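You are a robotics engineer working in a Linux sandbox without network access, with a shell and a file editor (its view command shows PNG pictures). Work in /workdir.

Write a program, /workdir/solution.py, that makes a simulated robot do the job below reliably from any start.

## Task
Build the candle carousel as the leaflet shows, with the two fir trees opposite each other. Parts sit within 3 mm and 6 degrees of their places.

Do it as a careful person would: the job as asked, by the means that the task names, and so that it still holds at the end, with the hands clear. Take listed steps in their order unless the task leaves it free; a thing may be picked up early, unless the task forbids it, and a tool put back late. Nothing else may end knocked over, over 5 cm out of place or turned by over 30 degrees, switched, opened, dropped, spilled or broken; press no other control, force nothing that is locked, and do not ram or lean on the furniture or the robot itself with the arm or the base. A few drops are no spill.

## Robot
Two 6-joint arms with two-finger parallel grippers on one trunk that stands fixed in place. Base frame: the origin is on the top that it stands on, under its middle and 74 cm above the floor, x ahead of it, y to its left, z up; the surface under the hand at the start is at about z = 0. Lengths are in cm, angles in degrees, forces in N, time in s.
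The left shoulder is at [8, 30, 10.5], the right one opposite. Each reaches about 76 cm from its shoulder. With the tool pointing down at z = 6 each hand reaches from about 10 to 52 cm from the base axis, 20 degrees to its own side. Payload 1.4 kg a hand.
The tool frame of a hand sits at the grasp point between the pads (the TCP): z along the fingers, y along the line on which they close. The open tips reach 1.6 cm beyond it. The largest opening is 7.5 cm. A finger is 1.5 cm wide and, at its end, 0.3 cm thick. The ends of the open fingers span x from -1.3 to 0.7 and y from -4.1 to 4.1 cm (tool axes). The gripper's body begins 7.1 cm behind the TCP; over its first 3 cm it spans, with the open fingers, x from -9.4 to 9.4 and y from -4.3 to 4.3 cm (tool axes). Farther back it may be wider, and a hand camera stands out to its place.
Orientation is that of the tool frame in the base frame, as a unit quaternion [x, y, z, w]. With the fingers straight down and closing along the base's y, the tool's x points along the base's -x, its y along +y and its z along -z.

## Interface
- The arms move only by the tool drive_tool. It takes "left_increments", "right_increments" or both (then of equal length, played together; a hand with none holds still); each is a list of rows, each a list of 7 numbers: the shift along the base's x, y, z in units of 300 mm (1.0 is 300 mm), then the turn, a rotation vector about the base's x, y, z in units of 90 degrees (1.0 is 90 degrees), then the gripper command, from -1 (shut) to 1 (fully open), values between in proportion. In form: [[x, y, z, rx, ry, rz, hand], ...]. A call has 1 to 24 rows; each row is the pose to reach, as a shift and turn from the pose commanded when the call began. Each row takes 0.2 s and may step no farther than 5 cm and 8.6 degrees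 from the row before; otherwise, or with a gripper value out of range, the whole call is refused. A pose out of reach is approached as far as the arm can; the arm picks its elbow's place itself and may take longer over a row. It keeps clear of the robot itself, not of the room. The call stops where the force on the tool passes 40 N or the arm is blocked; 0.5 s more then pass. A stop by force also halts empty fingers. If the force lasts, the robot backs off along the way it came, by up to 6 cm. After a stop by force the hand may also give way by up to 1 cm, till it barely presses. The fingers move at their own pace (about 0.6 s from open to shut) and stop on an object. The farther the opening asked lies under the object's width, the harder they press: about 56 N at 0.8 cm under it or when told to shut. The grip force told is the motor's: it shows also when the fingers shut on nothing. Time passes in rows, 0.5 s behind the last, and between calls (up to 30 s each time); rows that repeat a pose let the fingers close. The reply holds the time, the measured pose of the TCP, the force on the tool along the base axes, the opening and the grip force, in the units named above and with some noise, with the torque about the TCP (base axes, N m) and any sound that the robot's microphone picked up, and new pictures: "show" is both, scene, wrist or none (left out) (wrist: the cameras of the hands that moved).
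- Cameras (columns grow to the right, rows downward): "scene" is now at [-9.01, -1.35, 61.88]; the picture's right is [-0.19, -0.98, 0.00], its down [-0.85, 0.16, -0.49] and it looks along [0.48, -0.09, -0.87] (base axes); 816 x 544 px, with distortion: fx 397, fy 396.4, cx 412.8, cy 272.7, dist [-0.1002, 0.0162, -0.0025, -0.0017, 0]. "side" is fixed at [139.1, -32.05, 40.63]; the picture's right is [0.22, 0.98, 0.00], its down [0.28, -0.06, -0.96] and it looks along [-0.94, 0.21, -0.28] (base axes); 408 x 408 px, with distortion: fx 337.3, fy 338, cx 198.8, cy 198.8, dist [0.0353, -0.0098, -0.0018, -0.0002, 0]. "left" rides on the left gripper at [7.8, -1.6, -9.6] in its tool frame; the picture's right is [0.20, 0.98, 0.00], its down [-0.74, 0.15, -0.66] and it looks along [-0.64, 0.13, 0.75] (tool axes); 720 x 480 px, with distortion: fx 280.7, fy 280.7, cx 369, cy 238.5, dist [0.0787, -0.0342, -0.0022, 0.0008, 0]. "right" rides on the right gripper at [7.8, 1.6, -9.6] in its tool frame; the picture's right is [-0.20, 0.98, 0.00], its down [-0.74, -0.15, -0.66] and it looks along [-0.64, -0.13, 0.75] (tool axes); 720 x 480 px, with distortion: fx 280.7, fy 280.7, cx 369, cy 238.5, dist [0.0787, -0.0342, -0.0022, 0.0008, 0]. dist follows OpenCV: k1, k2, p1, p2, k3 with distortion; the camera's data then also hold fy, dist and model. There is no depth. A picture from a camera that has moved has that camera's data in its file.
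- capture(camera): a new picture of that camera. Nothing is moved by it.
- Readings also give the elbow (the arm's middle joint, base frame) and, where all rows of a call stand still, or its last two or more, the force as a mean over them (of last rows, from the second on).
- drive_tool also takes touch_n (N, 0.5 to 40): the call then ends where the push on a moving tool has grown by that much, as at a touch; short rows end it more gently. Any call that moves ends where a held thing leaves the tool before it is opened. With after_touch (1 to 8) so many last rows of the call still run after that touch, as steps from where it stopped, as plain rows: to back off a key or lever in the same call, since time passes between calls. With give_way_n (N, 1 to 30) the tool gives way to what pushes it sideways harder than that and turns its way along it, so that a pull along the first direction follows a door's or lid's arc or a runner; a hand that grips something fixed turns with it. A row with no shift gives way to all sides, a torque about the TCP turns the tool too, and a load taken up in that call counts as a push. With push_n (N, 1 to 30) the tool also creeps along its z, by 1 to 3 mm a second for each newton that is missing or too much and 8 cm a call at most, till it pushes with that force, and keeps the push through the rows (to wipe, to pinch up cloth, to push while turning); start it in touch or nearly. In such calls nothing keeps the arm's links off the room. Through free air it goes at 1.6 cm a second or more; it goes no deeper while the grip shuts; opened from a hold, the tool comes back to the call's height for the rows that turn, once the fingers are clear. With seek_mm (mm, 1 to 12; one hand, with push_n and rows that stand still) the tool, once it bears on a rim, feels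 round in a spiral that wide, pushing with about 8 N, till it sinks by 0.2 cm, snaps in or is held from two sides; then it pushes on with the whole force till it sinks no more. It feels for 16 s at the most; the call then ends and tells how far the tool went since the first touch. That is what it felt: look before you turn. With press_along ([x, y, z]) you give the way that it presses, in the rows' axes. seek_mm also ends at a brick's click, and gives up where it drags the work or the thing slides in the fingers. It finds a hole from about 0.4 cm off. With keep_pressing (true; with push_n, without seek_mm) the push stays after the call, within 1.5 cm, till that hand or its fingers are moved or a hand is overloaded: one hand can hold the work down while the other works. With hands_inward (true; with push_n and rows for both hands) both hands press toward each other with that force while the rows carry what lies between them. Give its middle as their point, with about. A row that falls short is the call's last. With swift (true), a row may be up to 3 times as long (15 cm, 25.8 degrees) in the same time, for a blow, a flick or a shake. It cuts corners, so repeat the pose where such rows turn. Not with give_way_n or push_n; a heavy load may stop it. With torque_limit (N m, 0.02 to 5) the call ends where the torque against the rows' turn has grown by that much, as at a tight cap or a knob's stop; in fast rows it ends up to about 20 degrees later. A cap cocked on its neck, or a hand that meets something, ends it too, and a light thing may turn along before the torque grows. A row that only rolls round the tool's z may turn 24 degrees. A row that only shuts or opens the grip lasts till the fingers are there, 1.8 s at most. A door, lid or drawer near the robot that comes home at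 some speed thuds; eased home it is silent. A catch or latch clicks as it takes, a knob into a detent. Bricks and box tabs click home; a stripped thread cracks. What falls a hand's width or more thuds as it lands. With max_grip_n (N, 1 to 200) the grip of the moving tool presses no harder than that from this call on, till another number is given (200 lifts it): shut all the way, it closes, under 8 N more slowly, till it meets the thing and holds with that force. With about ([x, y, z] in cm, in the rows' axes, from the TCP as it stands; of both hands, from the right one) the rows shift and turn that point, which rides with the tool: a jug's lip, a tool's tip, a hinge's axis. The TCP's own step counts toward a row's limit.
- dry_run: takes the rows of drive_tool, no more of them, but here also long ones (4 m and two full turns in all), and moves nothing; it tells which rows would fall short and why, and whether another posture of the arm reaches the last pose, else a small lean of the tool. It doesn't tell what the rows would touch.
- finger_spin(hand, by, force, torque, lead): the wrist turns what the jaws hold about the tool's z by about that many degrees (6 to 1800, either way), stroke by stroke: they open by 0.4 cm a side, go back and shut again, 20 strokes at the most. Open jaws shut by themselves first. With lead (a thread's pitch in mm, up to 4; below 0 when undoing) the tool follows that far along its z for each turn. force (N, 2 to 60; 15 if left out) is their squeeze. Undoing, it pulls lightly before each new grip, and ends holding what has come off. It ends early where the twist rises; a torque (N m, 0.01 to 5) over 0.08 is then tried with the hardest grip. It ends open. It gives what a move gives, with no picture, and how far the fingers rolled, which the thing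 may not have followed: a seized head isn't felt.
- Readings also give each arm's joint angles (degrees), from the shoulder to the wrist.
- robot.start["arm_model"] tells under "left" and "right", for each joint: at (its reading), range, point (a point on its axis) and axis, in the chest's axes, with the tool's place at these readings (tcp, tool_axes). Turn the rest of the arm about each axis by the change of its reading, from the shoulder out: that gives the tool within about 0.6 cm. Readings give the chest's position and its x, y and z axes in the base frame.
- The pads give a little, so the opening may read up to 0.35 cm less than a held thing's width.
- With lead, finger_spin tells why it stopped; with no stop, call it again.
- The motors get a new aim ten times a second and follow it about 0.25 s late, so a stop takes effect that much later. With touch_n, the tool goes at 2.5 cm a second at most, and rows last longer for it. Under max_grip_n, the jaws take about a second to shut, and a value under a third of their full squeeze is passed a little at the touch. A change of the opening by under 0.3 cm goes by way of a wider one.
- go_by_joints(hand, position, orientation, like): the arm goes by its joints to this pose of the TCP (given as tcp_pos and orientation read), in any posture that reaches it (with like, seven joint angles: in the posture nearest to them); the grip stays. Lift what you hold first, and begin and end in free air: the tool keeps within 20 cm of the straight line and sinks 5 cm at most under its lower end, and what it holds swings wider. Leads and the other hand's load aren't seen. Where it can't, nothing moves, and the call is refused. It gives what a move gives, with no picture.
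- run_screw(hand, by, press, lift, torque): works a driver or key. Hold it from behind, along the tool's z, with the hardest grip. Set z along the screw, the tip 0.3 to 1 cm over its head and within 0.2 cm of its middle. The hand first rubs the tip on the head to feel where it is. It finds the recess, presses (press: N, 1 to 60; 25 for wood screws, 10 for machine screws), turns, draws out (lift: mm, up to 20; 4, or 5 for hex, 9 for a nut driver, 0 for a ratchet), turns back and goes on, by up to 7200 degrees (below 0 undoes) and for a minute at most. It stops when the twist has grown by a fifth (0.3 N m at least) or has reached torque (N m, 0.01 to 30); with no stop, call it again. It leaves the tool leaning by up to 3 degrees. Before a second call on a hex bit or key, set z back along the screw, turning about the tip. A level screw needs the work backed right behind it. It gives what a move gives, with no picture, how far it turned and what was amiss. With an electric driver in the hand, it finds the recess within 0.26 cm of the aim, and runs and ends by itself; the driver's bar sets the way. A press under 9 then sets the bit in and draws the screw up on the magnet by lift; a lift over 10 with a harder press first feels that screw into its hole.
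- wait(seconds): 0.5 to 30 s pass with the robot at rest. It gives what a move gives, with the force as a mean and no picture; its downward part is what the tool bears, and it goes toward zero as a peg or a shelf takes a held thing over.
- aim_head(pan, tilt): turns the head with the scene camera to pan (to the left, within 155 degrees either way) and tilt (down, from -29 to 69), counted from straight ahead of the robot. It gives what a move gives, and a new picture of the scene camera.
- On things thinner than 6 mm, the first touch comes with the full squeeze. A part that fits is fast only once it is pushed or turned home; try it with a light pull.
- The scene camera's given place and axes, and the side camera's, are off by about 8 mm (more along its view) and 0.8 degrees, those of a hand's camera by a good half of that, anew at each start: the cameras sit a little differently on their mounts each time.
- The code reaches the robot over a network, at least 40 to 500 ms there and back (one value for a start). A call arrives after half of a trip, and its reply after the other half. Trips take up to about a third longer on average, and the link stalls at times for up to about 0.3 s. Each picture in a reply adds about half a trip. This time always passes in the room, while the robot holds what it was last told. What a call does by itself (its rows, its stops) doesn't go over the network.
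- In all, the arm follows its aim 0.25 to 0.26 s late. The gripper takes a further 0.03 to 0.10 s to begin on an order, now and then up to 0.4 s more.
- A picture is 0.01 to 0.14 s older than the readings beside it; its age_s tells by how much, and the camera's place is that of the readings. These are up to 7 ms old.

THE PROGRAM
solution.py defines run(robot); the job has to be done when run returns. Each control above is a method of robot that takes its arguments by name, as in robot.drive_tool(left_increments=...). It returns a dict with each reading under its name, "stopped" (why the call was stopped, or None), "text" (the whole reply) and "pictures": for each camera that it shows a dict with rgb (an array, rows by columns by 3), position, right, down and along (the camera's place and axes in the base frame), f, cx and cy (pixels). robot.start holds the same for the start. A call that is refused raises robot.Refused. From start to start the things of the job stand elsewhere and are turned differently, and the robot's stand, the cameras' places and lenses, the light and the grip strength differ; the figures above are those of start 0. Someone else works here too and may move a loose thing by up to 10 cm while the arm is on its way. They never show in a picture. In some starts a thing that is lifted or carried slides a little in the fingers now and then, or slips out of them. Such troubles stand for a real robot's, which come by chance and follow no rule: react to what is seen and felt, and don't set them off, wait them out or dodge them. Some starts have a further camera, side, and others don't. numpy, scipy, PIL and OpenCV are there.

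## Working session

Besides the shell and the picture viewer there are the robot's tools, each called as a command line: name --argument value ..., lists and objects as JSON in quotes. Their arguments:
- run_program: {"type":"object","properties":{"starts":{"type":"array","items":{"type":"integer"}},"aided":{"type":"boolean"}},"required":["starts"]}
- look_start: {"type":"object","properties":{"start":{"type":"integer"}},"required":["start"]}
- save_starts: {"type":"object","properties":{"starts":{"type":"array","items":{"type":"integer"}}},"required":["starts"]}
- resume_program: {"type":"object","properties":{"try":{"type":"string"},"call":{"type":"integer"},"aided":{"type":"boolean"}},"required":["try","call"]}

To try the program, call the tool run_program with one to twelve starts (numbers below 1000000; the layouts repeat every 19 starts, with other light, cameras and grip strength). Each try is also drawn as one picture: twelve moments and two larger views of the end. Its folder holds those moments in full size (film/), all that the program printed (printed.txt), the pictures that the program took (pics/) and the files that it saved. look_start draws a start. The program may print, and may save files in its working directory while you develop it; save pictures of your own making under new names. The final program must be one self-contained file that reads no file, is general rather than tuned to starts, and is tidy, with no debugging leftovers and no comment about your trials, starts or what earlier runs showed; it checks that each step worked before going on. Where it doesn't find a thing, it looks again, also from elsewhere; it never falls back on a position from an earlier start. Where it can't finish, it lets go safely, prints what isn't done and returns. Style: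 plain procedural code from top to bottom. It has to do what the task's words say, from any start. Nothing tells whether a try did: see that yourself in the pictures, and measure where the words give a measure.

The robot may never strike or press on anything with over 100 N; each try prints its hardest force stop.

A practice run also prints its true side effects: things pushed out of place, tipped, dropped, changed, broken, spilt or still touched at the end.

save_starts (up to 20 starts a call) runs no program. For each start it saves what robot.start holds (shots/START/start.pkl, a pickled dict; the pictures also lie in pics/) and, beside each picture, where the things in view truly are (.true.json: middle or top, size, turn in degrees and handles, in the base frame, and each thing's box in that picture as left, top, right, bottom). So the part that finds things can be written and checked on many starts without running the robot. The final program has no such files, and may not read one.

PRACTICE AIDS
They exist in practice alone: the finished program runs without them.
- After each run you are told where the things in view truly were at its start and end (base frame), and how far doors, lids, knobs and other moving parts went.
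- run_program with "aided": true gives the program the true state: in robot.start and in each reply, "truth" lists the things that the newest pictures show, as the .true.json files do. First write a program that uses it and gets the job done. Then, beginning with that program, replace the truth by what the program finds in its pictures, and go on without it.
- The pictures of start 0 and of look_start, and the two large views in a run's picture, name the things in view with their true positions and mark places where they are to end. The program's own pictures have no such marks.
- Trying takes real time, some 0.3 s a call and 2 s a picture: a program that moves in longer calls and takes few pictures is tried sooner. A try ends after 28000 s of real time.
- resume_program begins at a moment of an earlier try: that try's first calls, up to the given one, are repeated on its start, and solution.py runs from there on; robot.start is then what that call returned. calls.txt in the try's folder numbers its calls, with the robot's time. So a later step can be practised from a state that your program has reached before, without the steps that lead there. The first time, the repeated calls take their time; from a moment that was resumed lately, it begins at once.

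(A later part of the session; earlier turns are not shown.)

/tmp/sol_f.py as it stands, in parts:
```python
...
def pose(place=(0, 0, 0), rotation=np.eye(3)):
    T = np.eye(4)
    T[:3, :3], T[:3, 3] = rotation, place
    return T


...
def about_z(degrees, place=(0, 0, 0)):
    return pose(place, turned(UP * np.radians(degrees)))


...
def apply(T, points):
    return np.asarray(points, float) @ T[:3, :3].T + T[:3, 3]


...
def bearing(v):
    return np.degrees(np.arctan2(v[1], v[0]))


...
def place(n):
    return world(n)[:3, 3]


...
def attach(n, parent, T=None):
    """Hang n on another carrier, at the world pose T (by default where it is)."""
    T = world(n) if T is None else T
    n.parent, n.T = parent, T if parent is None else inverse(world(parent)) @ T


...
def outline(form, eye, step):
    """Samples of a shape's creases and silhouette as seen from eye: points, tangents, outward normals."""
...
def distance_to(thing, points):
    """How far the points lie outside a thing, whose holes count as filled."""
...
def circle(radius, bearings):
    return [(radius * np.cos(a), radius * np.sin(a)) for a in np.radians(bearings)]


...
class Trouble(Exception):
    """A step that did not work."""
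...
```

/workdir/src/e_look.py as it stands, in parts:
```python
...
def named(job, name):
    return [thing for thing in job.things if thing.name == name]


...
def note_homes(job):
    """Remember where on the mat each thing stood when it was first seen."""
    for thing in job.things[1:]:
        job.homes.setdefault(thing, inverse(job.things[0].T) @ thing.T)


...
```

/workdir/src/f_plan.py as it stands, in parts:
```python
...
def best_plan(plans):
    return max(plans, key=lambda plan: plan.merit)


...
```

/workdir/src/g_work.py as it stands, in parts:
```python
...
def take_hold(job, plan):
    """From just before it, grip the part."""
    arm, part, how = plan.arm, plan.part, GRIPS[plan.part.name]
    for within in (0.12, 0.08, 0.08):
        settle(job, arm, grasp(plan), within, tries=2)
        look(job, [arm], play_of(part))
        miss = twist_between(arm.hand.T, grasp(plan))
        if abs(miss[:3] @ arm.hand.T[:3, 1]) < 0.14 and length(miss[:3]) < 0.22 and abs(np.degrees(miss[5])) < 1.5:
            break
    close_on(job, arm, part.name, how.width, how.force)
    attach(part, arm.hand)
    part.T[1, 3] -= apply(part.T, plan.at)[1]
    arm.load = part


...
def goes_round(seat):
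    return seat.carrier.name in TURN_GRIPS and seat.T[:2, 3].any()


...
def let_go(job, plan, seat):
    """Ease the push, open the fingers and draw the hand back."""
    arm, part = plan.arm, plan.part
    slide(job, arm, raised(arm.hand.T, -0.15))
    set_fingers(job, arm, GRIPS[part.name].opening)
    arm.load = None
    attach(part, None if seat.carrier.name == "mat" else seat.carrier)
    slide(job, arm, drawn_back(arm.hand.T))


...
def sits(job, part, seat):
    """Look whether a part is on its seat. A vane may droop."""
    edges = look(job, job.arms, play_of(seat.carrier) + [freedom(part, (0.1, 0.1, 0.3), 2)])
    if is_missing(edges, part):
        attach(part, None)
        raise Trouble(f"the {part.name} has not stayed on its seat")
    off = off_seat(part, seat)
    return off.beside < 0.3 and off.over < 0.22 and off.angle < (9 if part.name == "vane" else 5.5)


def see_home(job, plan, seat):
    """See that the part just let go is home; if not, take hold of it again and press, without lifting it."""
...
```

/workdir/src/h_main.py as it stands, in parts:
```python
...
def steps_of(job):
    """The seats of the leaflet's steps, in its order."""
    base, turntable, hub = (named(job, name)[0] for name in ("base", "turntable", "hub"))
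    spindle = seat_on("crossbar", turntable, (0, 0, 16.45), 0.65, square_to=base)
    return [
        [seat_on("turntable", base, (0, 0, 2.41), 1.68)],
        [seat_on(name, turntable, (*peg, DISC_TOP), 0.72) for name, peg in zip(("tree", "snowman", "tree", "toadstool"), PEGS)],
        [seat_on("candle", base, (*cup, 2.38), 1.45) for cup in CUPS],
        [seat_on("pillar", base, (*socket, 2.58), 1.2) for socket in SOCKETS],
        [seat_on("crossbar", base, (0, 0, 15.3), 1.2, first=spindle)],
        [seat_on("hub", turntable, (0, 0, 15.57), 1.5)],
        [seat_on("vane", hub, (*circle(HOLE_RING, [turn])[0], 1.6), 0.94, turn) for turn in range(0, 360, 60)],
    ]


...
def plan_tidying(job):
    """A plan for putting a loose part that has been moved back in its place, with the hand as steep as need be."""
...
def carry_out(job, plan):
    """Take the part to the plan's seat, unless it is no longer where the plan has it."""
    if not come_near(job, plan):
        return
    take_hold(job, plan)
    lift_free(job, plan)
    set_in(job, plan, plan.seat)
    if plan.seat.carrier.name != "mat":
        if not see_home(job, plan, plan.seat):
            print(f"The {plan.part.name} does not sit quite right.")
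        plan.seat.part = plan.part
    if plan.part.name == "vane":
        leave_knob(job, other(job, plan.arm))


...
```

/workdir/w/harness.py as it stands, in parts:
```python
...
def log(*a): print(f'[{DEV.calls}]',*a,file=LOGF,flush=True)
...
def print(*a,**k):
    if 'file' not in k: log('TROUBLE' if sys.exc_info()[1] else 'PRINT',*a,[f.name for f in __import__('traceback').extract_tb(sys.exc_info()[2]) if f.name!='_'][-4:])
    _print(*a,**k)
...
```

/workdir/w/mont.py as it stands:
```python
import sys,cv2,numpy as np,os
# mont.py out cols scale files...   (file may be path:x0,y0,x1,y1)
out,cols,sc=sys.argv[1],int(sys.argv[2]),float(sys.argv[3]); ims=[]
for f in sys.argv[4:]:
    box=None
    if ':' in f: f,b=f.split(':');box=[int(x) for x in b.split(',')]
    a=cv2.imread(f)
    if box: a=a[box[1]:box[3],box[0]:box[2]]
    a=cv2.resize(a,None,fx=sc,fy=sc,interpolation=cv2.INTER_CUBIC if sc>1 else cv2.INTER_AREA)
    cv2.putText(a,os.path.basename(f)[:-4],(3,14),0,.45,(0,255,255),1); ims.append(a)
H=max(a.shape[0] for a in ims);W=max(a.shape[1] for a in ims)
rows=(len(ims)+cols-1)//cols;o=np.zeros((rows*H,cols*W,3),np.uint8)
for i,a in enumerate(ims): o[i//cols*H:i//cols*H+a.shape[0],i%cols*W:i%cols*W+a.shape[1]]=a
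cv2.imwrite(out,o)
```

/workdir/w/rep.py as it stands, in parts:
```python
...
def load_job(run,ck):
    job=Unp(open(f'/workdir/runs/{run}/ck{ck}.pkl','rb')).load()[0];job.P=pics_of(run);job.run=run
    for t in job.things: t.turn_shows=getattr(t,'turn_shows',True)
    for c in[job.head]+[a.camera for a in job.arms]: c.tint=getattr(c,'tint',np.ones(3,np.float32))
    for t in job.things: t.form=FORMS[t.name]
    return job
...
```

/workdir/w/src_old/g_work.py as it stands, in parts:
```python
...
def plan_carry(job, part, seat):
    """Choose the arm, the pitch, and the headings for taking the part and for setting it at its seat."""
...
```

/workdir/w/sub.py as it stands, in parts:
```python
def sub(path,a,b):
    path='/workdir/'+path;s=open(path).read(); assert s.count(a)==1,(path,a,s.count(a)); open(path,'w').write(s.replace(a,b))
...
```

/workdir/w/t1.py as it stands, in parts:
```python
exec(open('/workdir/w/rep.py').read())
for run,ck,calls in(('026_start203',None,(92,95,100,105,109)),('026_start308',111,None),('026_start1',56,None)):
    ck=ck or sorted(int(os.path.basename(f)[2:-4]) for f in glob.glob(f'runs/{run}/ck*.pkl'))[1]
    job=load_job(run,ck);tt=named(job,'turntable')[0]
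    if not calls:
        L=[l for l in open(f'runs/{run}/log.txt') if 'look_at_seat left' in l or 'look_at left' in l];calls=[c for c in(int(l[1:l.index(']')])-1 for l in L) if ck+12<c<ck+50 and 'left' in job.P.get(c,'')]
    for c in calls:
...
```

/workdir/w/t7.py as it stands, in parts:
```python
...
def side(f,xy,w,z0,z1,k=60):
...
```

```bash
cd /workdir; export OMP_NUM_THREADS=1; python3 - <<'E'
exec(open('/workdir/w/sub.py').read())
sub('src/h_main.py','''    if plan.seat.carrier.name != "mat":
        if not see_home(job, plan, plan.seat):
            print(f"The {plan.part.name} does not sit quite right.")
        plan.seat.part = plan.part
''','''    if plan.seat.carrier.name != "mat" and not see_home(job, plan, plan.seat):
        print(f"The {plan.part.name} does not sit quite right.")
''')
sub('src/g_work.py','''    arm.load = None
    attach(part, None if''','''    arm.load, seat.part = None, part
    attach(part, None if''')
sub('src/g_work.py','''    arm.load = part
''','''    arm.load, plan.seat.part = part, None
''')
sub('src/g_work.py','''        attach(part, None)
        raise Trouble(f"the {part.name} has not stayed''','''        attach(part, None)
        seat.part = None
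        raise Trouble(f"the {part.name} has not stayed''')
E
cat > w/t2.py <<'E'
exec(open('/workdir/w/rep.py').read())
run,name,seed=sys.argv[1],sys.argv[2],int(sys.argv[3]);rng=np.random.default_rng(seed)
ck=[int(l[1:l.index(']')]) for l in open(f'runs/{run}/log.txt') if 'PLAN '+('tree' if name in('snowman','toadstool') else name) in l][0]
cks=sorted(int(os.path.basename(f)[2:-4]) for f in glob.glob(f'runs/{run}/ck*.pkl'));job=load_job(run,max(c for c in cks if c<=ck))
job.homes={};note_homes(job);mat=job.things[0];part=named(job,name)[0];home=part.T.copy();seat=[s for st in job.steps for s in st if s.name==name][0]
pts=outline(part.form,np.array([100.,100,5]),.5)[0];n=0;out=[]
while n<14:
    d=rng.uniform(3,10);a=rng.uniform(0,360);part.T=pose((*circle(d,[a])[0],0))@home@about_z(rng.uniform(-25,25));rim=apply(part.T,pts)
    if distance_to(mat,rim*[1,1,0]+[0,0,.65]).max()>0 or min(distance_to(t,rim).min() for t in job.things[1:] if t is not part)<.5: continue
    n+=1;direct=best_plan(plan_carry(job,arm,part,None if goes_round(seat) else seat) for arm in job.arms);s=f'{direct.room:.1f}'
    if direct.room<.45:
        p=plan_tidying(job);s+=f'>({p.arm.side[0]}{p.pitch} {p.room:.1f})' if p else f'>NONE{place(part)[:2].round(1)}{bearing(part.T[:,0]):.0f}'
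    out.append(s)
print(run,name,' '.join(out))
E
time (for n in crossbar hub tree toadstool snowman; do echo "026_start308 $n 1"; done; echo "026_start1 crossbar 2"; echo "026_start1 tree 2"; echo "026_start308 crossbar 3") | xargs -P4 -L1 python3 w/t2.py
```

```text
026_start308 hub 1.5 1.6 1.6 1.5 1.4 1.5 1.6 1.5 0.8 1.5 1.6 1.6 1.6 1.5
026_start308 crossbar 0.7 0.7 0.7 0.7 -2.5>(l0 0.8) 0.7 0.7 0.7 0.7 0.7 0.7 0.7 -2.4>(l0 0.8) 0.7
026_start308 toadstool 1.5 1.5 1.6 1.5 1.4 1.5 0.9 1.4 1.5 1.3 0.5 1.4 1.4 1.6
026_start308 tree 1.5 1.5 0.4>(l30 0.5) 1.5 1.2 1.6 1.4 1.6 1.3 1.1 1.3 0.7 1.6 1.6
026_start1 crossbar -2.4>(l0 0.7) 0.7 0.7 0.7 0.7 0.7 0.7 0.7 0.7 0.7 -1.4>(l0 0.7) 0.7 0.7 0.7
026_start308 snowman 1.3 1.4 1.4 1.5 1.5 0.8 1.4 1.6 1.3 1.2 1.3 0.6 1.4 1.6
026_start308 crossbar -1.5>(l0 0.8) 0.7 0.7 -0.3>(l0 0.8) 0.7 0.7 0.7 0.7 0.7 0.7 0.7 0.7 0.7 0.7
026_start1 tree 1.6 1.3 1.2 1.2 1.3 1.4 -0.3>(l0 0.6) 1.3 1.3 1.4 1.6 1.4 0.9 0.2>(l20 1.5)
real	1m2.725s
user	2m3.945s
sys	0m0.310s
```

```bash
cd /workdir; for r in 1 308; do echo == $r; awk '/PLAN/{p=0;l=0} / press /{p++} /look_at_seat left/{l++} /SITS|NOT SITTING/{sub(/<.*>/,""); printf "%s %s %s %s %s %s p%d l%d t%s | ", $1,$2=="NOT"?"NOT":"",$3,$4,$5,$6,p,l,$(NF-2)}' runs/026_start$r/log.txt; echo; grep 'TURNED\|STOPPED' runs/026_start$r/log.txt | sed 's/<[^>]*\] \(-\?[0-9]*\) t\([0-9]*\)[^>]*>/\1t\2/g' | cut -c1-80 | tr '\n' '|'; echo; done; awk '/look look/ && /rest/{s=$0; sub(/.*rest \[/,"",s); sub(/\]/,"",s); split(s,a," "); m=sqrt(a[4]^2+a[5]^2+a[6]^2); if(m>0.7) print FILENAME,$1,$3,$4,m}' runs/026_start1/log.txt runs/026_start308/log.txt runs/024*/log.txt runs/023*/log.txt | head
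```

```text
== 1
[56]  turntable b0.04 z-0.01 a0.1 p3 l1 t106.5 | [87]  tree b0.02 z0.05 a0.4 p2 l1 t161.3 | [135]  toadstool b0.05 z0.03 a0.7 p2 l1 t238.7 | [192]  tree b0.03 z0.05 a0.1 p2 l2 t331.2 | [242]  snowman b0.05 z0.02 a0.2 p2 l1 t422.2 | [274]  candle b0.10 z0.02 a0.4 p4 l1 t476.0 | [309]  candle b0.03 z0.00 a0.4 p3 l1 t532.2 | [339]  candle b0.07 z0.01 a0.3 p3 l1 t573.4 | [393]  candle b0.03 z0.03 a0.2 p6 l4 t642.2 | [428]  pillar b0.03 z-0.02 a0.3 p4 l2 t698.6 | [466]  pillar b0.07 z-0.01 a0.3 p5 l1 t752.1 | 
[104] TURNED turntable -29 -28 107t3 79t3|[151] TURNED turntable -91 -89 79t3 -11t3|[209] TURNED turntable -93 -94 -10t2 -104t3|
== 308
[61]  turntable b0.04 z-0.00 a0.1 p3 l3 t110.3 | [111]  tree b0.02 z0.04 a0.4 p2 l2 t183.8 | [142]  snowman b0.04 z0.03 a0.3 p2 l1 t236.2 | [192]  toadstool b0.05 z0.02 a0.6 p2 l1 t327.6 | [245]  tree b0.03 z0.05 a0.2 p2 l1 t418.7 | [278]  candle b0.07 z0.04 a0.1 p4 l1 t471.8 | [319]  candle b0.09 z-0.00 a0.8 p4 l2 t532.8 | [350]  candle b0.04 z0.02 a0.2 p4 l1 t575.5 | [385]  candle b0.02 z0.03 a0.3 p4 l1 t624.6 | [421]  pillar b0.01 z-0.02 a0.3 p4 l2 t681.0 | [452]  pillar b0.06 z-0.01 a0.2 p3 l1 t726.3 | [498]  crossbar b0.02 z-0.01 a0.4 p6 l3 t783.0 | [531]  hub b0.03 z-0.01 a0.3 p3 l1 t822.2 | 
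[74] TURNED turntable -32 -32 108t0 76t0|[160] TURNED turntable -88 -87 76t3 -12t3|[209] TURNED turntable -92 -91 -12t2 -104t3|[612] STOPPED drive_tool stopped in row 2 (right hand): the force on the tool ch|[614] STOPPED drive_tool None ['right hand out of reach, approached as far as th|
runs/026_start308/log.txt [390] look_at right 0.943663
runs/026_start308/log.txt [392] look_at right 0.972728
runs/026_start308/log.txt [397] look_at_load right 0.9827
runs/026_start308/log.txt [425] look_at left 0.7506
runs/026_start308/log.txt [427] look_at left 0.825409
runs/026_start308/log.txt [432] look_at_load left 0.858254
runs/024_start14/log.txt [310] look_at_load right 1.48314
runs/024_start14/log.txt [361] look_at_load right 1.0027
runs/024_start14/log.txt [409] look_at right 1.31248
runs/024_start14/log.txt [417] look_at_load right 4.81293
```

```bash
cd /workdir; grep -v '^\[[0-9]*\] check' runs/024_start14/log.txt | awk -F'[][]' '$2>=405 && $2<=437' | cut -c1-170; python3 w/mont.py w/a.png 2 0.45 runs/024_start14/v409r.jpg runs/024_start14/v417r.jpg
```

```text
[407] look look_at right found 156 of 362 moved [-0.08 -0.17  0.27 -0.01  0.16 -0.02] rest [-0.09 -0.15  0.27 -0.02  0.16 -0.05]
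[407]   look_at vane[-0.04 -0.07  0.  ]3.3 s0.60/81
[409] look look_at right found 202 of 548 moved [ 0.26  0.1  -0.23 -0.36  1.06  0.52] rest [ 0.19 -0.01 -0.02 -0.37  1.16  0.49]
[409]   look_at vane[-0.12 -0.12  0.  ]0.6 s0.47/170
[411] look take_hold right found 199 of 490 moved [ 0.17 -0.28  0.11 -0.43  1.35 -0.17] rest [ 0.34 -0.29  0.09 -0.76  2.42  0.29]
[411]   take_hold vane[0.23 0.07 0.  ]1.9 s0.47/204
[414] look take_hold right found 202 of 461 moved [-0.07  0.02 -0.07 -0.63  0.01  0.07] rest [ 0.27 -0.26  0.03 -1.37  2.39  0.34]
[414]   take_hold vane[-0.03 -0.04  0.  ]0.1 s0.50/201
[415] shut right 1.07 35.9
[417] look look_at_load right found 271 of 510 moved [-0.14 -0.16  0.15  0.27  2.09  1.22] rest [ 0.13 -0.42  0.19 -1.09  4.41  1.59]
[417]   look_at_load vane[-0.17 -0.01 -0.04]0.9 s0.64/196
[417] lifted b0.15 z2.05 a2.0
[419] look look_at left found 246 of 420 moved [-0.1   0.13  0.03  0.05  0.14  0.01] rest [-0.09  0.12  0.03  0.05  0.13  0.01]
[419]   look_at turnt[-0.02  0.02 -0.  ]1.5 s0.00/0 hub[-0.03  0.07  0.  ]2.3 s0.46/72
[422] look swing_round left found 357 of 632 moved [ 0.15 -0.16 -0.1  -0.23 -0.09 -0.38] rest [ 0.07 -0.04 -0.07 -0.18  0.02 -0.36]
[422]   swing_round turnt[0.01 0.02 0.  ]1.4 s0.33/10 hub[ 0.03 -0.08  0.  ]2.7 s0.46/86
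[426] shut left 1.46 27.1
[428] look swing_round left found 306 of 658 moved [-0.01 -0.08  0.02  0.13 -0.19 -0.04] rest [-0.01 -0.08  0.02  0.13 -0.19 -0.04]
[428]   swing_round turnt[0.   0.01 0.  ]1.3 s0.57/20 hub[0.01 0.03 0.01]1.6 s0.49/81
[430] look swing_round left found 307 of 654 moved [ 0.01 -0.1  -0.03  0.07 -0.01 -0.12] rest [-0.01 -0.17 -0.01  0.19 -0.2  -0.15]
[430]   swing_round turnt[-0.01  0.01  0.  ]0.8 s0.58/20 hub[ 0.   -0.    0.01]0.5 s0.47/82
[432] look swing_round left found 304 of 651 moved [ 0.04 -0.06  0.03  0.03  0.05  0.03] rest [ 0.04 -0.23  0.02  0.22 -0.15 -0.12]
[432]   swing_round turnt[-0.01  0.    0.  ]0.7 s0.54/21 hub[-0.   -0.    0.01]0.3 s0.47/82
[432] SWUNG hub left -62 [ 0.02 -0.15] [-0.03 -0.13] true sway hub [-0.1  0.1] bar [0. 0.]
[435] look look_at_load left found 361 of 768 moved [-0.03  0.47 -0.02 -0.48  0.24 -0.15] rest [ 0.01  0.23  0.   -0.25  0.09 -0.27]
[435] look look_at_load right found 520 of 840 moved [-0.05  0.13  0.03 -0.09 -0.07 -0.14] rest [-0.05  0.12  0.03 -0.1   0.   -0.12]
[435]   look_at_load hub[-0.03 -0.05 -0.  ]1.6 s0.46/120 vane[ 0.01 -0.   -0.  ]0.1 s0.63/224
```

View /workdir/w/a.png

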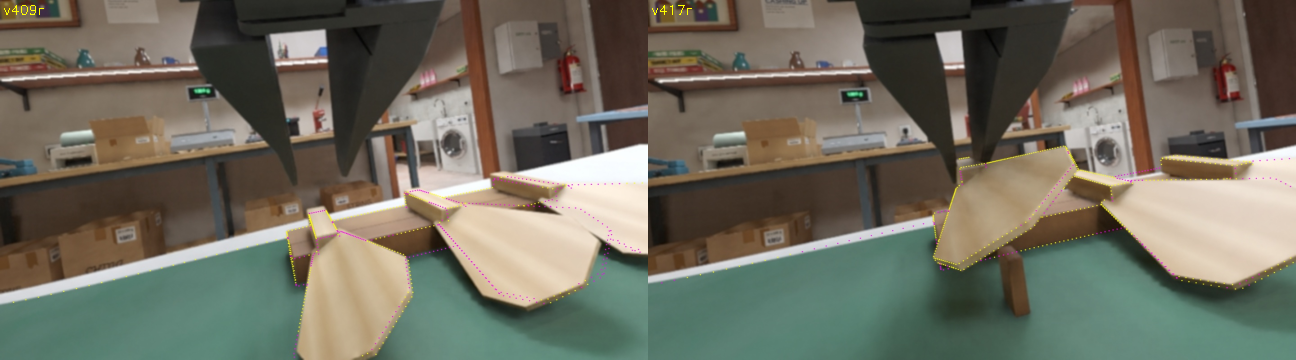

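```bash
cd /workdir; export OMP_NUM_THREADS=1; ./mk w/xf.py; cp solution.py /tmp/sol_f.py; (MOVE=crossbar,17.5,8.5,135 SOL=/tmp/sol_f.py timeout 500 python3 w/fake.py 1 2>&1 | tail -5); grep 'TROUBLE\|CRASH\|PLAN cross' /tmp/fake_start1/log.txt | sed 's/np.float64//g' | cut -c1-130; grep -c SITS /tmp/fake_start1/log.txt;  ./mk w/x0.py; cp -r src w/src_027
```

```text
calls 401 rows 2836 pics 2 cpu 83
[201] PLAN crossbar [17.5  8.5] left pitch 0 turn 0 at 0.0 put -45 room 0.75 seat [24.4  8.8]
[218] PLAN crossbar [24.4  8.8] left pitch 45 turn 0 at -2.0 put -45 room 0.41 seat [41.  -9.9]
19
```

run_program --starts '[203,1,308,315]' --aided true

```text
start 203: the program ran to its end; ended at 2138 s after 1423 calls; force stops 0; side effects: none; picture: runs/027_start203/film.png
truly, at the start (base frame, cm): carousel base middle [41.0, -9.9, 2.8], turned 135.0 degrees; carousel turntable middle [23.3, -2.8, 9.3], turned 135.0 degrees; wooden fir tree middle [35.4, 7.1, 3.5], turned 135.0 degrees; wooden snowman middle [27.6, 14.8, 3.4], turned 135.0 degrees; wooden fir tree middle [31.5, 11.0, 3.5], turned 135.0 degrees; wooden toadstool middle [23.7, 18.7, 2.8], turned 135.0 degrees; red candle middle [40.7, 12.4, 4.2], turned 135.0 degrees; red candle middle [36.8, 16.3, 4.2], turned 135.0 degrees; red candle middle [32.9, 20.2, 4.2], turned 135.0 degrees; red candle middle [29.0, 24.0, 4.2], turned 135.0 degrees; carousel pillar middle [15.6, 2.8, 7.9], turned 135.0 degrees; carousel pillar middle [11.3, 7.1, 7.9], turned 135.0 degrees; carousel crossbar middle [24.4, 8.8, 1.3], turned 135.0 degrees; carousel hub middle [59.0, -7.4, 3.2], turned 135.0 degrees; carousel vane middle [72.5, -25.8, 2.5], turned -135.0 degrees; carousel vane middle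 [67.5, -20.9, 2.5], turned -135.0 degrees
truly, at the end (base frame, cm): carousel base middle [34.2, -4.2, 2.8], turned 130.0 degrees; carousel turntable middle [34.3, -3.8, 11.6], turned 132.0 degrees; wooden fir tree middle [34.4, -0.8, 8.2], turned 10.0 degrees; wooden snowman middle [37.3, -4.1, 8.2], turned -113.0 degrees; wooden fir tree middle [34.0, -7.0, 8.6], turned 171.0 degrees; wooden toadstool middle [31.1, -3.8, 7.7], turned 81.0 degrees; red candle middle [33.5, -11.7, 6.6], turned 97.0 degrees; red candle middle [26.7, -3.5, 6.6], turned 102.0 degrees; red candle middle [34.9, 3.4, 6.6], turned 106.0 degrees; red candle middle [41.8, -4.9, 6.6], turned 29.0 degrees; carousel pillar middle [38.6, -9.1, 10.3], turned 90.0 degrees; carousel pillar middle [29.9, 1.3, 10.3], turned 161.0 degrees; carousel crossbar middle [34.3, -3.6, 16.6], turned 130.0 degrees; carousel hub middle [34.4, -3.2, 21.0], turned -109.0 degrees; carousel vane middle [63.9, -22.7, 2.4], turned -144.0 degrees; carousel vane middle [59.5, -17.5, 2.5], turned -141.0 degrees
Trying again: the vane does not go in
Trying again: the fingers did not close on the vane
Trying again: no room to carry the vane
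Trying again: no room to carry the vane
Trying again: no room to carry the vane
Trying again: no room to carry the vane
Trying again: no room to carry the vane
Not finished: no vane could be set in
Not set in: vane, vane
Not cleared up: the mat is not back in its place

start 1: the program ran to its end; ended at 1416 s after 952 calls; force stops 0; side effects: none; picture: runs/027_start1/film.png
truly, at the start (base frame, cm): carousel base middle [41.0, -9.9, 2.8], turned 135.0 degrees; carousel turntable middle [23.3, -2.8, 9.3], turned 135.0 degrees; wooden fir tree middle [35.4, 7.1, 3.5], turned 135.0 degrees; wooden snowman middle [27.6, 14.8, 3.4], turned 135.0 degrees; wooden fir tree middle [31.5, 11.0, 3.5], turned 135.0 degrees; wooden toadstool middle [23.7, 18.7, 2.8], turned 135.0 degrees; red candle middle [40.7, 12.4, 4.2], turned 135.0 degrees; red candle middle [36.8, 16.3, 4.2], turned 135.0 degrees; red candle middle [32.9, 20.2, 4.2], turned 135.0 degrees; red candle middle [29.0, 24.0, 4.2], turned 135.0 degrees; carousel pillar middle [15.6, 2.8, 7.9], turned 135.0 degrees; carousel pillar middle [11.3, 7.1, 7.9], turned 135.0 degrees; carousel crossbar middle [24.4, 8.8, 1.3], turned 135.0 degrees; carousel hub middle [59.0, -7.4, 3.2], turned 135.0 degrees; carousel vane middle [72.5, -25.8, 2.5], turned -135.0 degrees; carousel vane middle [67.5, -20.9, 2.5], turned -135.0 degrees
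truly, at the end (base frame, cm): carousel base middle [41.1, -9.9, 2.8], turned 135.0 degrees; carousel turntable middle [41.1, -9.9, 11.7], turned -102.0 degrees; wooden fir tree middle [39.4, -7.3, 8.4], turned 46.0 degrees; wooden snowman middle [38.4, -11.6, 8.2], turned 102.0 degrees; wooden fir tree middle [42.7, -12.5, 8.4], turned -91.0 degrees; wooden toadstool middle [43.7, -8.2, 7.7], turned -48.0 degrees; red candle middle [41.1, -17.5, 6.6], turned 102.0 degrees; red candle middle [33.5, -9.9, 6.6], turned 104.0 degrees; red candle middle [41.1, -2.3, 6.6], turned 113.0 degrees; red candle middle [48.7, -9.9, 6.6], turned 46.0 degrees; carousel pillar middle [45.9, -14.7, 10.3], turned 94.0 degrees; carousel pillar middle [36.3, -5.1, 10.3], turned 164.0 degrees; carousel crossbar middle [41.1, -9.9, 16.6], turned 135.0 degrees; carousel hub middle [41.0, -9.9, 21.1], turned 115.0 degrees; carousel vane middle [72.4, -25.7, 2.5], turned -137.0 degrees; carousel vane middle [67.4, -20.8, 2.5], turned -137.0 degrees
Trying again: the left arm was stopped: stopped in row 8 (left hand): the held thing left the tool; the commanded pose is now the measured one
Trying again: out of the left arm's reach
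Trying again: out of the left arm's reach
Trying again: out of the left arm's reach
Trying again: out of the left arm's reach
Trying again: out of the left arm's reach
Trying again: out of the left arm's reach
Trying again: out of the left arm's reach
Trying again: out of the left arm's reach
Not finished: no vane could be set in
Not set in: vane, vane, vane, vane, vane, vane

start 308: the program ran to its end; ended at 1841 s after 1220 calls; force stops 0; side effects: none; picture: runs/027_start308/film.png
truly, at the start (base frame, cm): carousel base middle [41.0, -9.9, 2.8], turned 135.0 degrees; carousel turntable middle [23.3, -2.8, 9.3], turned 135.0 degrees; wooden fir tree middle [35.4, 7.1, 3.5], turned 135.0 degrees; wooden snowman middle [27.6, 14.8, 3.4], turned 135.0 degrees; wooden fir tree middle [31.5, 11.0, 3.5], turned 135.0 degrees; wooden toadstool middle [23.7, 18.7, 2.8], turned 135.0 degrees; red candle middle [40.7, 12.4, 4.2], turned 135.0 degrees; red candle middle [36.8, 16.3, 4.2], turned 135.0 degrees; red candle middle [32.9, 20.2, 4.2], turned 135.0 degrees; red candle middle [29.0, 24.0, 4.2], turned 135.0 degrees; carousel pillar middle [15.6, 2.8, 7.9], turned 135.0 degrees; carousel pillar middle [11.3, 7.1, 7.9], turned 135.0 degrees; carousel crossbar middle [24.4, 8.8, 1.3], turned 135.0 degrees; carousel hub middle [59.0, -7.4, 3.2], turned 135.0 degrees; carousel vane middle [72.5, -25.8, 2.5], turned -135.0 degrees; carousel vane middle [67.5, -20.9, 2.5], turned -135.0 degrees
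truly, at the end (base frame, cm): carousel base middle [36.3, -4.5, 2.8], turned 132.0 degrees; carousel turntable middle [36.5, -4.2, 11.6], turned 57.0 degrees; wooden fir tree middle [39.4, -3.6, 8.3], turned -62.0 degrees; wooden snowman middle [35.8, -1.2, 8.1], turned 138.0 degrees; wooden fir tree middle [33.4, -4.9, 8.5], turned 100.0 degrees; wooden toadstool middle [37.0, -7.3, 7.8], turned 152.0 degrees; red candle middle [35.9, -12.0, 6.6], turned 101.0 degrees; red candle middle [28.7, -4.1, 6.6], turned 101.0 degrees; red candle middle [36.7, 3.1, 6.6], turned 109.0 degrees; red candle middle [43.9, -4.9, 6.6], turned 29.0 degrees; carousel pillar middle [41.0, -9.4, 10.3], turned 92.0 degrees; carousel pillar middle [31.9, 0.7, 10.3], turned 160.0 degrees; carousel crossbar middle [36.6, -4.1, 16.6], turned 132.0 degrees; carousel hub middle [36.8, -3.8, 21.0], turned -167.0 degrees; carousel vane middle [34.8, -10.2, 21.7], turned -107.0 degrees; carousel vane middle [30.2, -5.3, 21.6], turned -167.0 degrees
Trying again: the mat is not back in its place
Trying again: the mat is not back in its place
Not finished: the mat is not back in its place
Not set in: 
Not cleared up: the mat is not back in its place

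start 315: the program ran to its end; ended at 1529 s after 915 calls; force stops 0; side effects: none; picture: runs/027_start315/film.png
truly, at the start (base frame, cm): carousel base middle [41.0, -9.9, 2.8], turned 135.0 degrees; carousel turntable middle [23.3, -2.8, 9.3], turned 135.0 degrees; wooden fir tree middle [35.4, 7.1, 3.5], turned 135.0 degrees; wooden snowman middle [27.6, 14.8, 3.4], turned 135.0 degrees; wooden fir tree middle [31.5, 11.0, 3.5], turned 135.0 degrees; wooden toadstool middle [23.7, 18.7, 2.8], turned 135.0 degrees; red candle middle [40.7, 12.4, 4.2], turned 135.0 degrees; red candle middle [36.8, 16.3, 4.2], turned 135.0 degrees; red candle middle [32.9, 20.2, 4.2], turned 135.0 degrees; red candle middle [29.0, 24.0, 4.2], turned 135.0 degrees; carousel pillar middle [15.6, 2.8, 7.9], turned 135.0 degrees; carousel pillar middle [11.3, 7.1, 7.9], turned 135.0 degrees; carousel crossbar middle [24.4, 8.8, 1.3], turned 135.0 degrees; carousel hub middle [59.0, -7.4, 3.2], turned 135.0 degrees; carousel vane middle [72.5, -25.8, 2.5], turned -135.0 degrees; carousel vane middle [67.5, -20.9, 2.5], turned -135.0 degrees
truly, at the end (base frame, cm): carousel base middle [36.3, -4.4, 2.8], turned 132.0 degrees; carousel turntable middle [36.3, -4.4, 11.7], turned 72.0 degrees; wooden fir tree middle [39.1, -3.0, 8.4], turned -83.0 degrees; wooden snowman middle [34.9, -1.6, 8.3], turned 153.0 degrees; wooden fir tree middle [33.5, -5.8, 8.4], turned 114.0 degrees; wooden toadstool middle [37.7, -7.2, 7.7], turned 165.0 degrees; red candle middle [35.9, -12.0, 6.6], turned 101.0 degrees; red candle middle [28.7, -4.1, 6.6], turned 99.0 degrees; red candle middle [36.6, 3.1, 6.6], turned 108.0 degrees; red candle middle [43.8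, -4.8, 6.6], turned 29.0 degrees; carousel pillar middle [40.8, -9.5, 10.3], turned 92.0 degrees; carousel pillar middle [31.7, 0.6, 10.3], turned 162.0 degrees; carousel crossbar middle [36.3, -4.4, 16.6], turned 132.0 degrees; carousel hub middle [36.5, -4.4, 21.0], turned -169.0 degrees; carousel vane middle [34.3, -10.9, 21.4], turned -109.0 degrees; carousel vane middle [29.8, -5.8, 21.5], turned -169.0 degrees
Trying again: the mat is not back in its place
Trying again: the mat is not back in its place
Not finished: the mat is not back in its place
Not set in: 
Not cleared up: the mat is not back in its place
```

```bash
cd /workdir; for r in 315 308; do echo == $r; grep -v ' found \|\] check\|  look_at\|  take_hold' runs/027_start$r/log.txt | grep 'SLIDE\|SLID\|DRAG\|follow drag\|TROUBLE\|STOPPED' | sed 's/<\[\([^]]*\)\] \(-\?[0-9]*\) t\([0-9]*\)[^>]*>/<\1 \2>/g; s/  */ /g' | cut -c1-130 | head -42; done
```

```text
== 315
[596] SLIDE vane [ 65.07 -31.49 1.12] [ 59.05 -26.19 1.12] <41.0, -9.9, 2.8 135>
[599] DRAG rack right [ 60.16 -26.57 0.7 ] <41.0, -9.9, 2.8 135>
[604] follow drag [ 1.89 -3.07 -0.8 -2.76 -2.46 -2.1 ] [20.4, -5.1, -6.3]
[606] follow drag [ 1.57 -3.16 -0.82 -2.81 -2.26 -2.76] [13.7, -7.0, -5.3]
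[608] follow drag [ 1.15 -3.92 -0.76 -3.55 -0.95 -3.69] [4.7, -10.1, -5.6]
[610] follow drag [-0.66 -4.58 -0.67 -4.6 2.35 -4.77] [-5.8, -12.4, -3.3]
[612] follow drag [-0.12 -5.16 -0.67 -5.83 1.82 -4.64] [-5.2, -16.5, -6.0]
[614] follow drag [-0.61 -5.65 -0.64 -6.36 2.95 -5.34] [-9.0, -15.1, -4.1]
[617] DRAGGED short [ 0.03 0.49 -0. ] <36.2, -4.6, 2.8 132>
[620] DRAG rack right [ 54.25 -22.33 0.7 ] <36.2, -4.6, 2.8 132>
[626] follow drag [-0.12 -1.23 -0.82 -0.62 1.01 -0.57] [-4.1, -5.1, -3.7]
[628] follow drag [-0.19 -2.34 -0.82 -1.98 2.11 -1.34] [-0.3, -7.3, -3.1]
[630] follow drag [-0.25 -3.24 -0.82 -3.24 2.72 -1.94] [3.0, -7.6, -1.5]
[632] follow drag [-0.38 -4.09 -0.86 -4.65 2.85 -2.43] [-10.3, -14.3, -5.4]
[634] follow drag [-0.42 -4.81 -0.79 -5.82 3.39 -3.13] [9.6, -8.6, -1.6]
[636] follow drag [-0.52 -5.29 -0.81 -6.57 3.96 -3.51] [-0.9, -11.9, -5.6]
[639] DRAGGED short [-0.02 0.45 -0. ] <36.2, -4.4, 2.8 132>
[640] SLID [ 58.96 -27.18 1.12] [37.94 -1.05 0.7 ] 132.1 [35.84 -3.12 0.7 ] <36.2, -4.4, 2.8 132> <35.5, -5.2, 21.0 70>
[862] SLIDE mat [37.94 -1.05 0.7 ] [42.74 -6.46 0.7 ] <36.2, -4.4, 2.8 132>
[865] DRAG rack right [ 54.37 -22.09 0.7 ] <36.2, -4.4, 2.8 132>
[870] follow drag [-3.92 4.35 -0.68 6.15 8.1 1.72] [-14.4, 9.2, 3.6]
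[872] follow drag [-4.15 4.61 -0.65 6.51 8.46 1.78] [-6.0, 12.0, 7.9]
[875] DRAGGED short [ 4.49 -5.01 -0. ] <36.2, -4.4, 2.8 132>
[876] SLID [37.99 -1.04 0.7 ] [37.99 -1.04 0.7 ] 132.2 [35.85 -3.19 0.7 ] <36.2, -4.4, 2.8 132> <36.4, -4.4, 21.0 -169>
[876] TROUBLE Trying again: the mat is not back in its place ['finish', 'put_mat_back']
[876] SLIDE mat [37.99 -1.04 0.7 ] [42.74 -6.46 0.7 ] <36.2, -4.4, 2.8 132>
[878] DRAG rack right [ 54.36 -22. 0.7 ] <36.2, -4.4, 2.8 132>
[883] follow drag [-3.88 4.4 -0.66 6.17 7.91 1.58] [-9.0, 11.6, 6.2]
[885] follow drag [-4.1 4.68 -0.68 6.8 8.51 1.53] [-8.5, 11.7, 7.1]
[888] DRAGGED short [ 4.45 -5.03 -0. ] <36.2, -4.4, 2.8 132>
[889] SLID [38.01 -1.05 0.7 ] [38.01 -1.05 0.7 ] 132.2 [35.87 -3.2 0.7 ] <36.2, -4.4, 2.8 132> <36.4, -4.4, 21.0 -169>
[889] TROUBLE Trying again: the mat is not back in its place ['finish', 'put_mat_back']
[889] SLIDE mat [38.01 -1.05 0.7 ] [42.74 -6.46 0.7 ] <36.2, -4.4, 2.8 132>
[891] DRAG rack right [ 54.35 -22.02 0.7 ] <36.2, -4.4, 2.8 132>
[896] follow drag [-3.9 4.35 -0.68 5.95 7.84 1.6 ] [-20.3, 8.1, 3.0]
[898] follow drag [-4.13 4.7 -0.65 6.27 8.46 1.35] [-11.6, 11.1, 5.5]
[901] DRAGGED short [ 4.42 -5.02 -0. ] <36.2, -4.4, 2.8 132>
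[902] SLID [38.02 -1.06 0.7 ] [38.02 -1.06 0.7 ] 132.2 [35.89 -3.21 0.7 ] <36.2, -4.4, 2.8 132> <36.4, -4.4, 21.0 -169>
[902] TROUBLE Not finished: the mat is not back in its place ['run', 'finish', 'put_mat_back']
[902] TROUBLE Not set in: ['run', 'finish', 'put_mat_back']
[902] SLIDE mat [38.02 -1.06 0.7 ] [42.74 -6.46 0.7 ] <36.2, -4.4, 2.8 132>
[904] DRAG rack right [ 54.36 -22.02 0.7 ] <36.2, -4.4, 2.8 132>
== 308
[612] SLIDE vane [ 65.52 -32.71 1.12] [ 59.52 -27.39 1.12] <41.0, -9.9, 2.8 135>
[615] DRAG rack right [ 60.6 -27.75 0.7 ] <41.0, -9.9, 2.8 135>
[620] follow drag [ 1.83 -3. -0.76 -3.06 -2.8 -1.89] [12.0, -8.3, -6.4]
[622] follow drag [ 1.6 -3.44 -0.71 -3.44 -2.34 -2.75] [10.9, -8.9, -6.7]
[624] follow drag [ 1.09 -3.78 -0.67 -4.06 -1.26 -3.78] [3.7, -10.3, -6.3]
[627] DRAGGED short [ 0.18 0.4 -0. ] <36.2, -4.5, 2.8 132>
[630] DRAG rack right [ 54.78 -23.28 0.7 ] <36.2, -4.5, 2.8 132>
[635] follow drag [-0.11 -0.96 -0.71 -0.48 1. -0.31] [-3.4, -5.5, -2.8]
[637] follow drag [-0.22 -1.76 -0.7 -1.41 1.78 -0.83] [-8.7, -11.7, -5.0]
[639] follow drag [-0.25 -2.46 -0.62 -2.52 2.25 -1.33] [9.0, -4.0, -0.5]
[641] follow drag [-0.33 -3.14 -0.66 -3.25 2.52 -1.69] [-2.8, -11.5, -4.5]
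[643] follow drag [-0.39 -3.69 -0.61 -4.54 2.68 -2.19] [8.3, -5.9, -1.0]
[645] follow drag [-0.7 -4.16 -0.66 -5.07 3.14 -2.5 ] [-4.5, -12.5, -2.6]
[647] follow drag [-0.87 -4.58 -0.63 -6.05 3.71 -2.94] [-4.4, -13.8, -3.5]
[650] DRAGGED short [ 0.1 0.47 -0. ] <36.2, -4.4, 2.8 132>
[651] SLID [ 59.4 -28.46 1.12] [38.49 -2.23 0.7 ] 131.8 [36.34 -4.29 0.7 ] <36.2, -4.4, 2.8 132> <35.4, -5.1, 21.0 68>
[1166] SLIDE mat [38.49 -2.23 0.7 ] [43.26 -7.61 0.7 ] <36.2, -4.4, 2.8 132>
[1169] DRAG rack right [ 54.84 -23.35 0.7 ] <36.2, -4.4, 2.8 132>
[1175] follow drag [-3.93 4.15 -0.75 5.64 8.18 3.04] [-13.8, 8.1, 3.9]
[1177] follow drag [-4.24 4.56 -0.78 6.46 8.8 2.67] [-14.7, 8.0, 5.0]
[1180] DRAGGED short [ 4.44 -4.82 -0. ] <36.2, -4.4, 2.8 132>
[1181] SLID [38.56 -2.22 0.7 ] [38.56 -2.22 0.7 ] 131.9 [36.38 -4.31 0.7 ] <36.2, -4.4, 2.8 132> <36.7, -3.7, 21.0 -167>
[1181] TROUBLE Trying again: the mat is not back in its place ['finish', 'put_mat_back']
[1181] SLIDE mat [38.56 -2.22 0.7 ] [43.26 -7.61 0.7 ] <36.2, -4.4, 2.8 132>
[1183] DRAG rack right [ 54.85 -23.26 0.7 ] <36.2, -4.4, 2.8 132>
[1188] follow drag [-3.9 4.25 -0.72 5.77 7.97 2.23] [-19.8, 7.7, 1.8]
[1190] follow drag [-4.2 4.59 -0.74 6.4 8.46 2.24] [-10.6, 11.5, 7.4]
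[1193] DRAGGED short [ 4.41 -4.89 -0. ] <36.2, -4.5, 2.8 132>
[1194] SLID [38.58 -2.23 0.7 ] [38.58 -2.23 0.7 ] 131.9 [36.39 -4.33 0.7 ] <36.2, -4.5, 2.8 132> <36.8, -3.7, 21.0 -167>
[1194] TROUBLE Trying again: the mat is not back in its place ['finish', 'put_mat_back']
[1194] SLIDE mat [38.58 -2.23 0.7 ] [43.26 -7.61 0.7 ] <36.2, -4.5, 2.8 132>
[1196] DRAG rack right [ 54.83 -23.26 0.7 ] <36.2, -4.5, 2.8 132>
[1201] follow drag [-3.92 4.26 -0.72 5.85 7.76 2.13] [-15.5, 9.6, 4.8]
[1203] follow drag [-4.18 4.6 -0.73 6.47 8.38 1.98] [-12.7, 11.4, 5.7]
[1206] DRAGGED short [ 4.43 -4.89 -0. ] <36.2, -4.5, 2.8 132>
[1207] SLID [38.59 -2.25 0.7 ] [38.59 -2.25 0.7 ] 131.9 [36.4 -4.34 0.7 ] <36.2, -4.5, 2.8 132> <36.8, -3.8, 21.0 -167>
[1207] TROUBLE Not finished: the mat is not back in its place ['run', 'finish', 'put_mat_back']
[1207] TROUBLE Not set in: ['run', 'finish', 'put_mat_back']
[1207] SLIDE mat [38.59 -2.25 0.7 ] [43.26 -7.61 0.7 ] <36.2, -4.5, 2.8 132>
[1209] DRAG rack right [ 54.84 -23.28 0.7 ] <36.2, -4.5, 2.8 132>
[1214] follow drag [-3.91 4.29 -0.69 5.9 7.85 1.78] [-14.8, 9.1, 4.6]
[1216] follow drag [-4.16 4.63 -0.69 6.35 8.44 1.7 ] [-13.7, 11.1, 6.9]
```

```bash
cd /workdir; F() { grep -v ' found \|\] check' $1 | sed 's/<\[\([^]]*\)\] \(-\?[0-9]*\) t\([0-9]*\)[^>]*>/<\1 \2 t\3>/g; s/  */ /g; s/np.float64//g'; }; echo == 1; F runs/027_start1/log.txt | grep 'PLAN\|TROUBLE\|FIND\|STOPPED\|SITS\|SWUNG\|LEAVE' | sed -n '/PLAN crossbar/,$p' | cut -c1-170 | head -30; for r in 203 308 315; do echo == $r;  F runs/027_start$r/log.txt | sed -n '/SITS hub/,$p' | awk '/PLAN/{p=0;f=0;printf "%s %s%s p%s r%s ",$1,$4,$5,$(NF-12),$(NF-4)} /feel_in/{f++} /SITS|NOT SIT|TROUBLE/{print "feel",f,substr($0,1,60)}' | head -9 | cut -c1-150; done
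```

```text
== 1
[461] PLAN crossbar [23.7 9.2] left pitch 45 turn 0 at -2.0 put -45 room 0.66 seat [40.2 -9.5]
[508] SITS crossbar b0.06 z-0.01 a0.3 <41.1, -9.9, 16.6 135 t0> t 811.3 real 2617
[508] PLAN hub [58.3 -7.1] left pitch 52 turn -12 at 0.0 put -49 room 1.56 seat [40.3 -9.4]
[522] STOPPED drive_tool stopped in row 8 (left hand): the held thing left the tool; the commanded pose is now the measured one ['stopped in row 8 (left hand): the held t
[522] TROUBLE Trying again: the left arm was stopped: stopped in row 8 (left hand): the held thing left the tool; the commanded pose is now the measured one ['fill_a_seat
[525] FIND AGAIN hub ['scene'] False [51.9 -7.6 18.7] [51.9 -7.6 18.7] <59.0, -7.4, 3.2 145 t0>
[528] FIND AGAIN hub ['scene'] True [51.9 -7.6 18.7] [58.2 -7.1 0.7] <59.0, -7.4, 3.2 145 t0>
[528] PLAN hub [58.2 -7.1] right pitch 45 turn 36 at 0.0 put 31 room 1.5 seat [40.3 -9.4]
[569] SITS hub b0.02 z-0.05 a0.2 <41.0, -10.0, 21.1 115 t0> t 891.4 real 2874
[569] PLAN vane [ 54.8 -22.5] right pitch 48 turn 0 at 1.6 put 0 room 0.71 seat [ 39. -11.5]
[580] TROUBLE Trying again: out of the left arm's reach ['carry_out', 'set_in', 'hold_hub', 'travel']
[602] PLAN vane [ 54.9 -22.5] right pitch 50 turn 0 at 1.6 put 0 room 0.82 seat [ 39. -11.5]
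[613] TROUBLE Trying again: out of the left arm's reach ['carry_out', 'set_in', 'hold_hub', 'travel']
[634] PLAN vane [ 54.9 -22.5] right pitch 44 turn 0 at 1.6 put 0 room 0.64 seat [ 39. -11.5]
[646] TROUBLE Trying again: out of the left arm's reach ['carry_out', 'set_in', 'hold_hub', 'travel']
[706] PLAN vane [ 54.8 -22.6] right pitch 48 turn 0 at 2.4 put 0 room 0.99 seat [ 39. -11.5]
[717] TROUBLE Trying again: out of the left arm's reach ['carry_out', 'set_in', 'hold_hub', 'travel']
[835] PLAN vane [ 54.8 -22.6] right pitch 50 turn 0 at 2.4 put 0 room 0.66 seat [ 39. -11.5]
[847] TROUBLE Trying again: out of the left arm's reach ['carry_out', 'set_in', 'hold_hub', 'travel']
[873] PLAN vane [ 55. -22.5] right pitch 44 turn 0 at 1.6 put 0 room 0.7 seat [ 39. -11.5]
[884] TROUBLE Trying again: out of the left arm's reach ['carry_out', 'set_in', 'hold_hub', 'travel']
[905] PLAN vane [ 55. -22.6] right pitch 48 turn 0 at 2.4 put 0 room 0.94 seat [ 39. -11.5]
[915] TROUBLE Trying again: out of the left arm's reach ['carry_out', 'set_in', 'hold_hub', 'travel']
[936] PLAN vane [ 55. -22.5] right pitch 50 turn 0 at 2.4 put 0 room 0.85 seat [ 39. -11.5]
[947] TROUBLE Trying again: out of the left arm's reach ['carry_out', 'set_in', 'hold_hub', 'travel']
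[947] TROUBLE Not finished: no vane could be set in ['run', 'build', '<lambda>', 'fill_a_seat']
[948] STOPPED drive_tool stopped in row 7 (right hand): the force on the tool changed by as much as was asked; the commanded pose now lies on the row's line, as far along
[950] TROUBLE Not set in: vane, vane, vane, vane, vane, vane ['run', 'build', '<lambda>', 'fill_a_seat']
== 203
feel  [555] SITS hub b0.18 z-0.00 a0.4 <41.1, -9.9, 21.1 134 t0> t
[555] [54.8 p48 r0.71 feel 1 [594] SITS vane b0.11 z0.02 a3.6 t 861.9 real 2897
[596] [59.7 p48 r0.62 feel 1 [640] SITS vane b0.02 z0.02 a2.8 t 927.8 real 3217
[687] [58.5 ppitch rroom feel 1 [726] SITS vane b0.03 z0.05 a3.9 t 1084.6 real 3844
[728] [59.9-8.7] ppitch rroom feel 1 [773] SITS vane b0.13 z0.13 a2.6 t 1155.5 real 4186
[775] [64.6 ppitch rroom feel 8 [1062] TROUBLE Trying again: the vane does not go in ['fill_
[1092] [64.5 ppitch rroom feel 0 [1107] TROUBLE Trying again: the fingers did not close on th
[1109] [62.7 ppitch rroom feel 0 [1180] TROUBLE Trying again: no room to carry the vane ['fil
feel 0 [1239] TROUBLE Trying again: no room to carry the vane ['fil
== 308
feel  [531] SITS hub b0.03 z-0.02 a0.2 <41.1, -9.9, 21.1 122 t0> t
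[531] [55.7 p48 r0.71 feel 1 [569] SITS vane b0.07 z0.02 a3.5 t 870.1 real 2899
[571] [60.6 p48 r0.71 feel 1 [610] SITS vane b0.01 z0.01 a4.1 t 933.5 real 3197
[651] [59.4 p48 r0.71 feel 1 [689] SITS vane b0.05 z0.03 a4.0 t 1075.6 real 3772
[691] [60.9-8.4] ppitch rroom feel 4 [834] SITS vane b0.11 z0.14 a2.5 t 1280.5 real 4873
[836] [65.6 ppitch rroom feel 7 [1097] SITS vane b0.10 z0.10 a3.6 <35.6, -10.4, 21.6 -99 t2>
[1099] [70.2 ppitch rroom feel 1 [1164] SITS vane b0.07 z0.05 a3.7 <34.5, -10.3, 21.7 -107 t2
feel 1 [1181] TROUBLE Trying again: the mat is not back in its plac
feel 1 [1194] TROUBLE Trying again: the mat is not back in its plac
== 315
feel  [514] SITS hub b0.00 z-0.03 a0.1 <41.1, -9.9, 21.1 134 t0> t
[514] [55.2 p48 r0.71 feel 1 [555] SITS vane b0.09 z0.06 a3.3 t 889.3 real 2937
[557] [60.1 p48 r0.71 feel 1 [594] SITS vane b0.02 z0.04 a4.0 t 953.5 real 3228
[640] [59. ppitch rroom feel 1 [688] SITS vane b0.04 z0.06 a3.8 t 1125.9 real 3955
[690] [60.4-7.1] ppitch rroom feel 1 [774] SITS vane b0.12 z0.14 a5.3 t 1258.5 real 4650
[776] [65.1 p48 r0.71 feel 1 [815] SITS vane b0.09 z0.07 a3.3 <34.6, -11.0, 21.6 -105 t2>
[817] [69.8 ppitch rroom feel 1 [860] SITS vane b0.06 z0.09 a2.8 <34.2, -10.8, 21.6 -109 t3>
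feel 1 [876] TROUBLE Trying again: the mat is not back in its place
feel 1 [889] TROUBLE Trying again: the mat is not back in its place
```

```bash
cd /workdir; python3 w/mont.py w/a.png 2 0.8 runs/027_start315/film/11_*.png $(ls runs/027_start315/pics/*scene.png | sort -t/ -k4 -n | tail -1)
```

```text
(no output)
```

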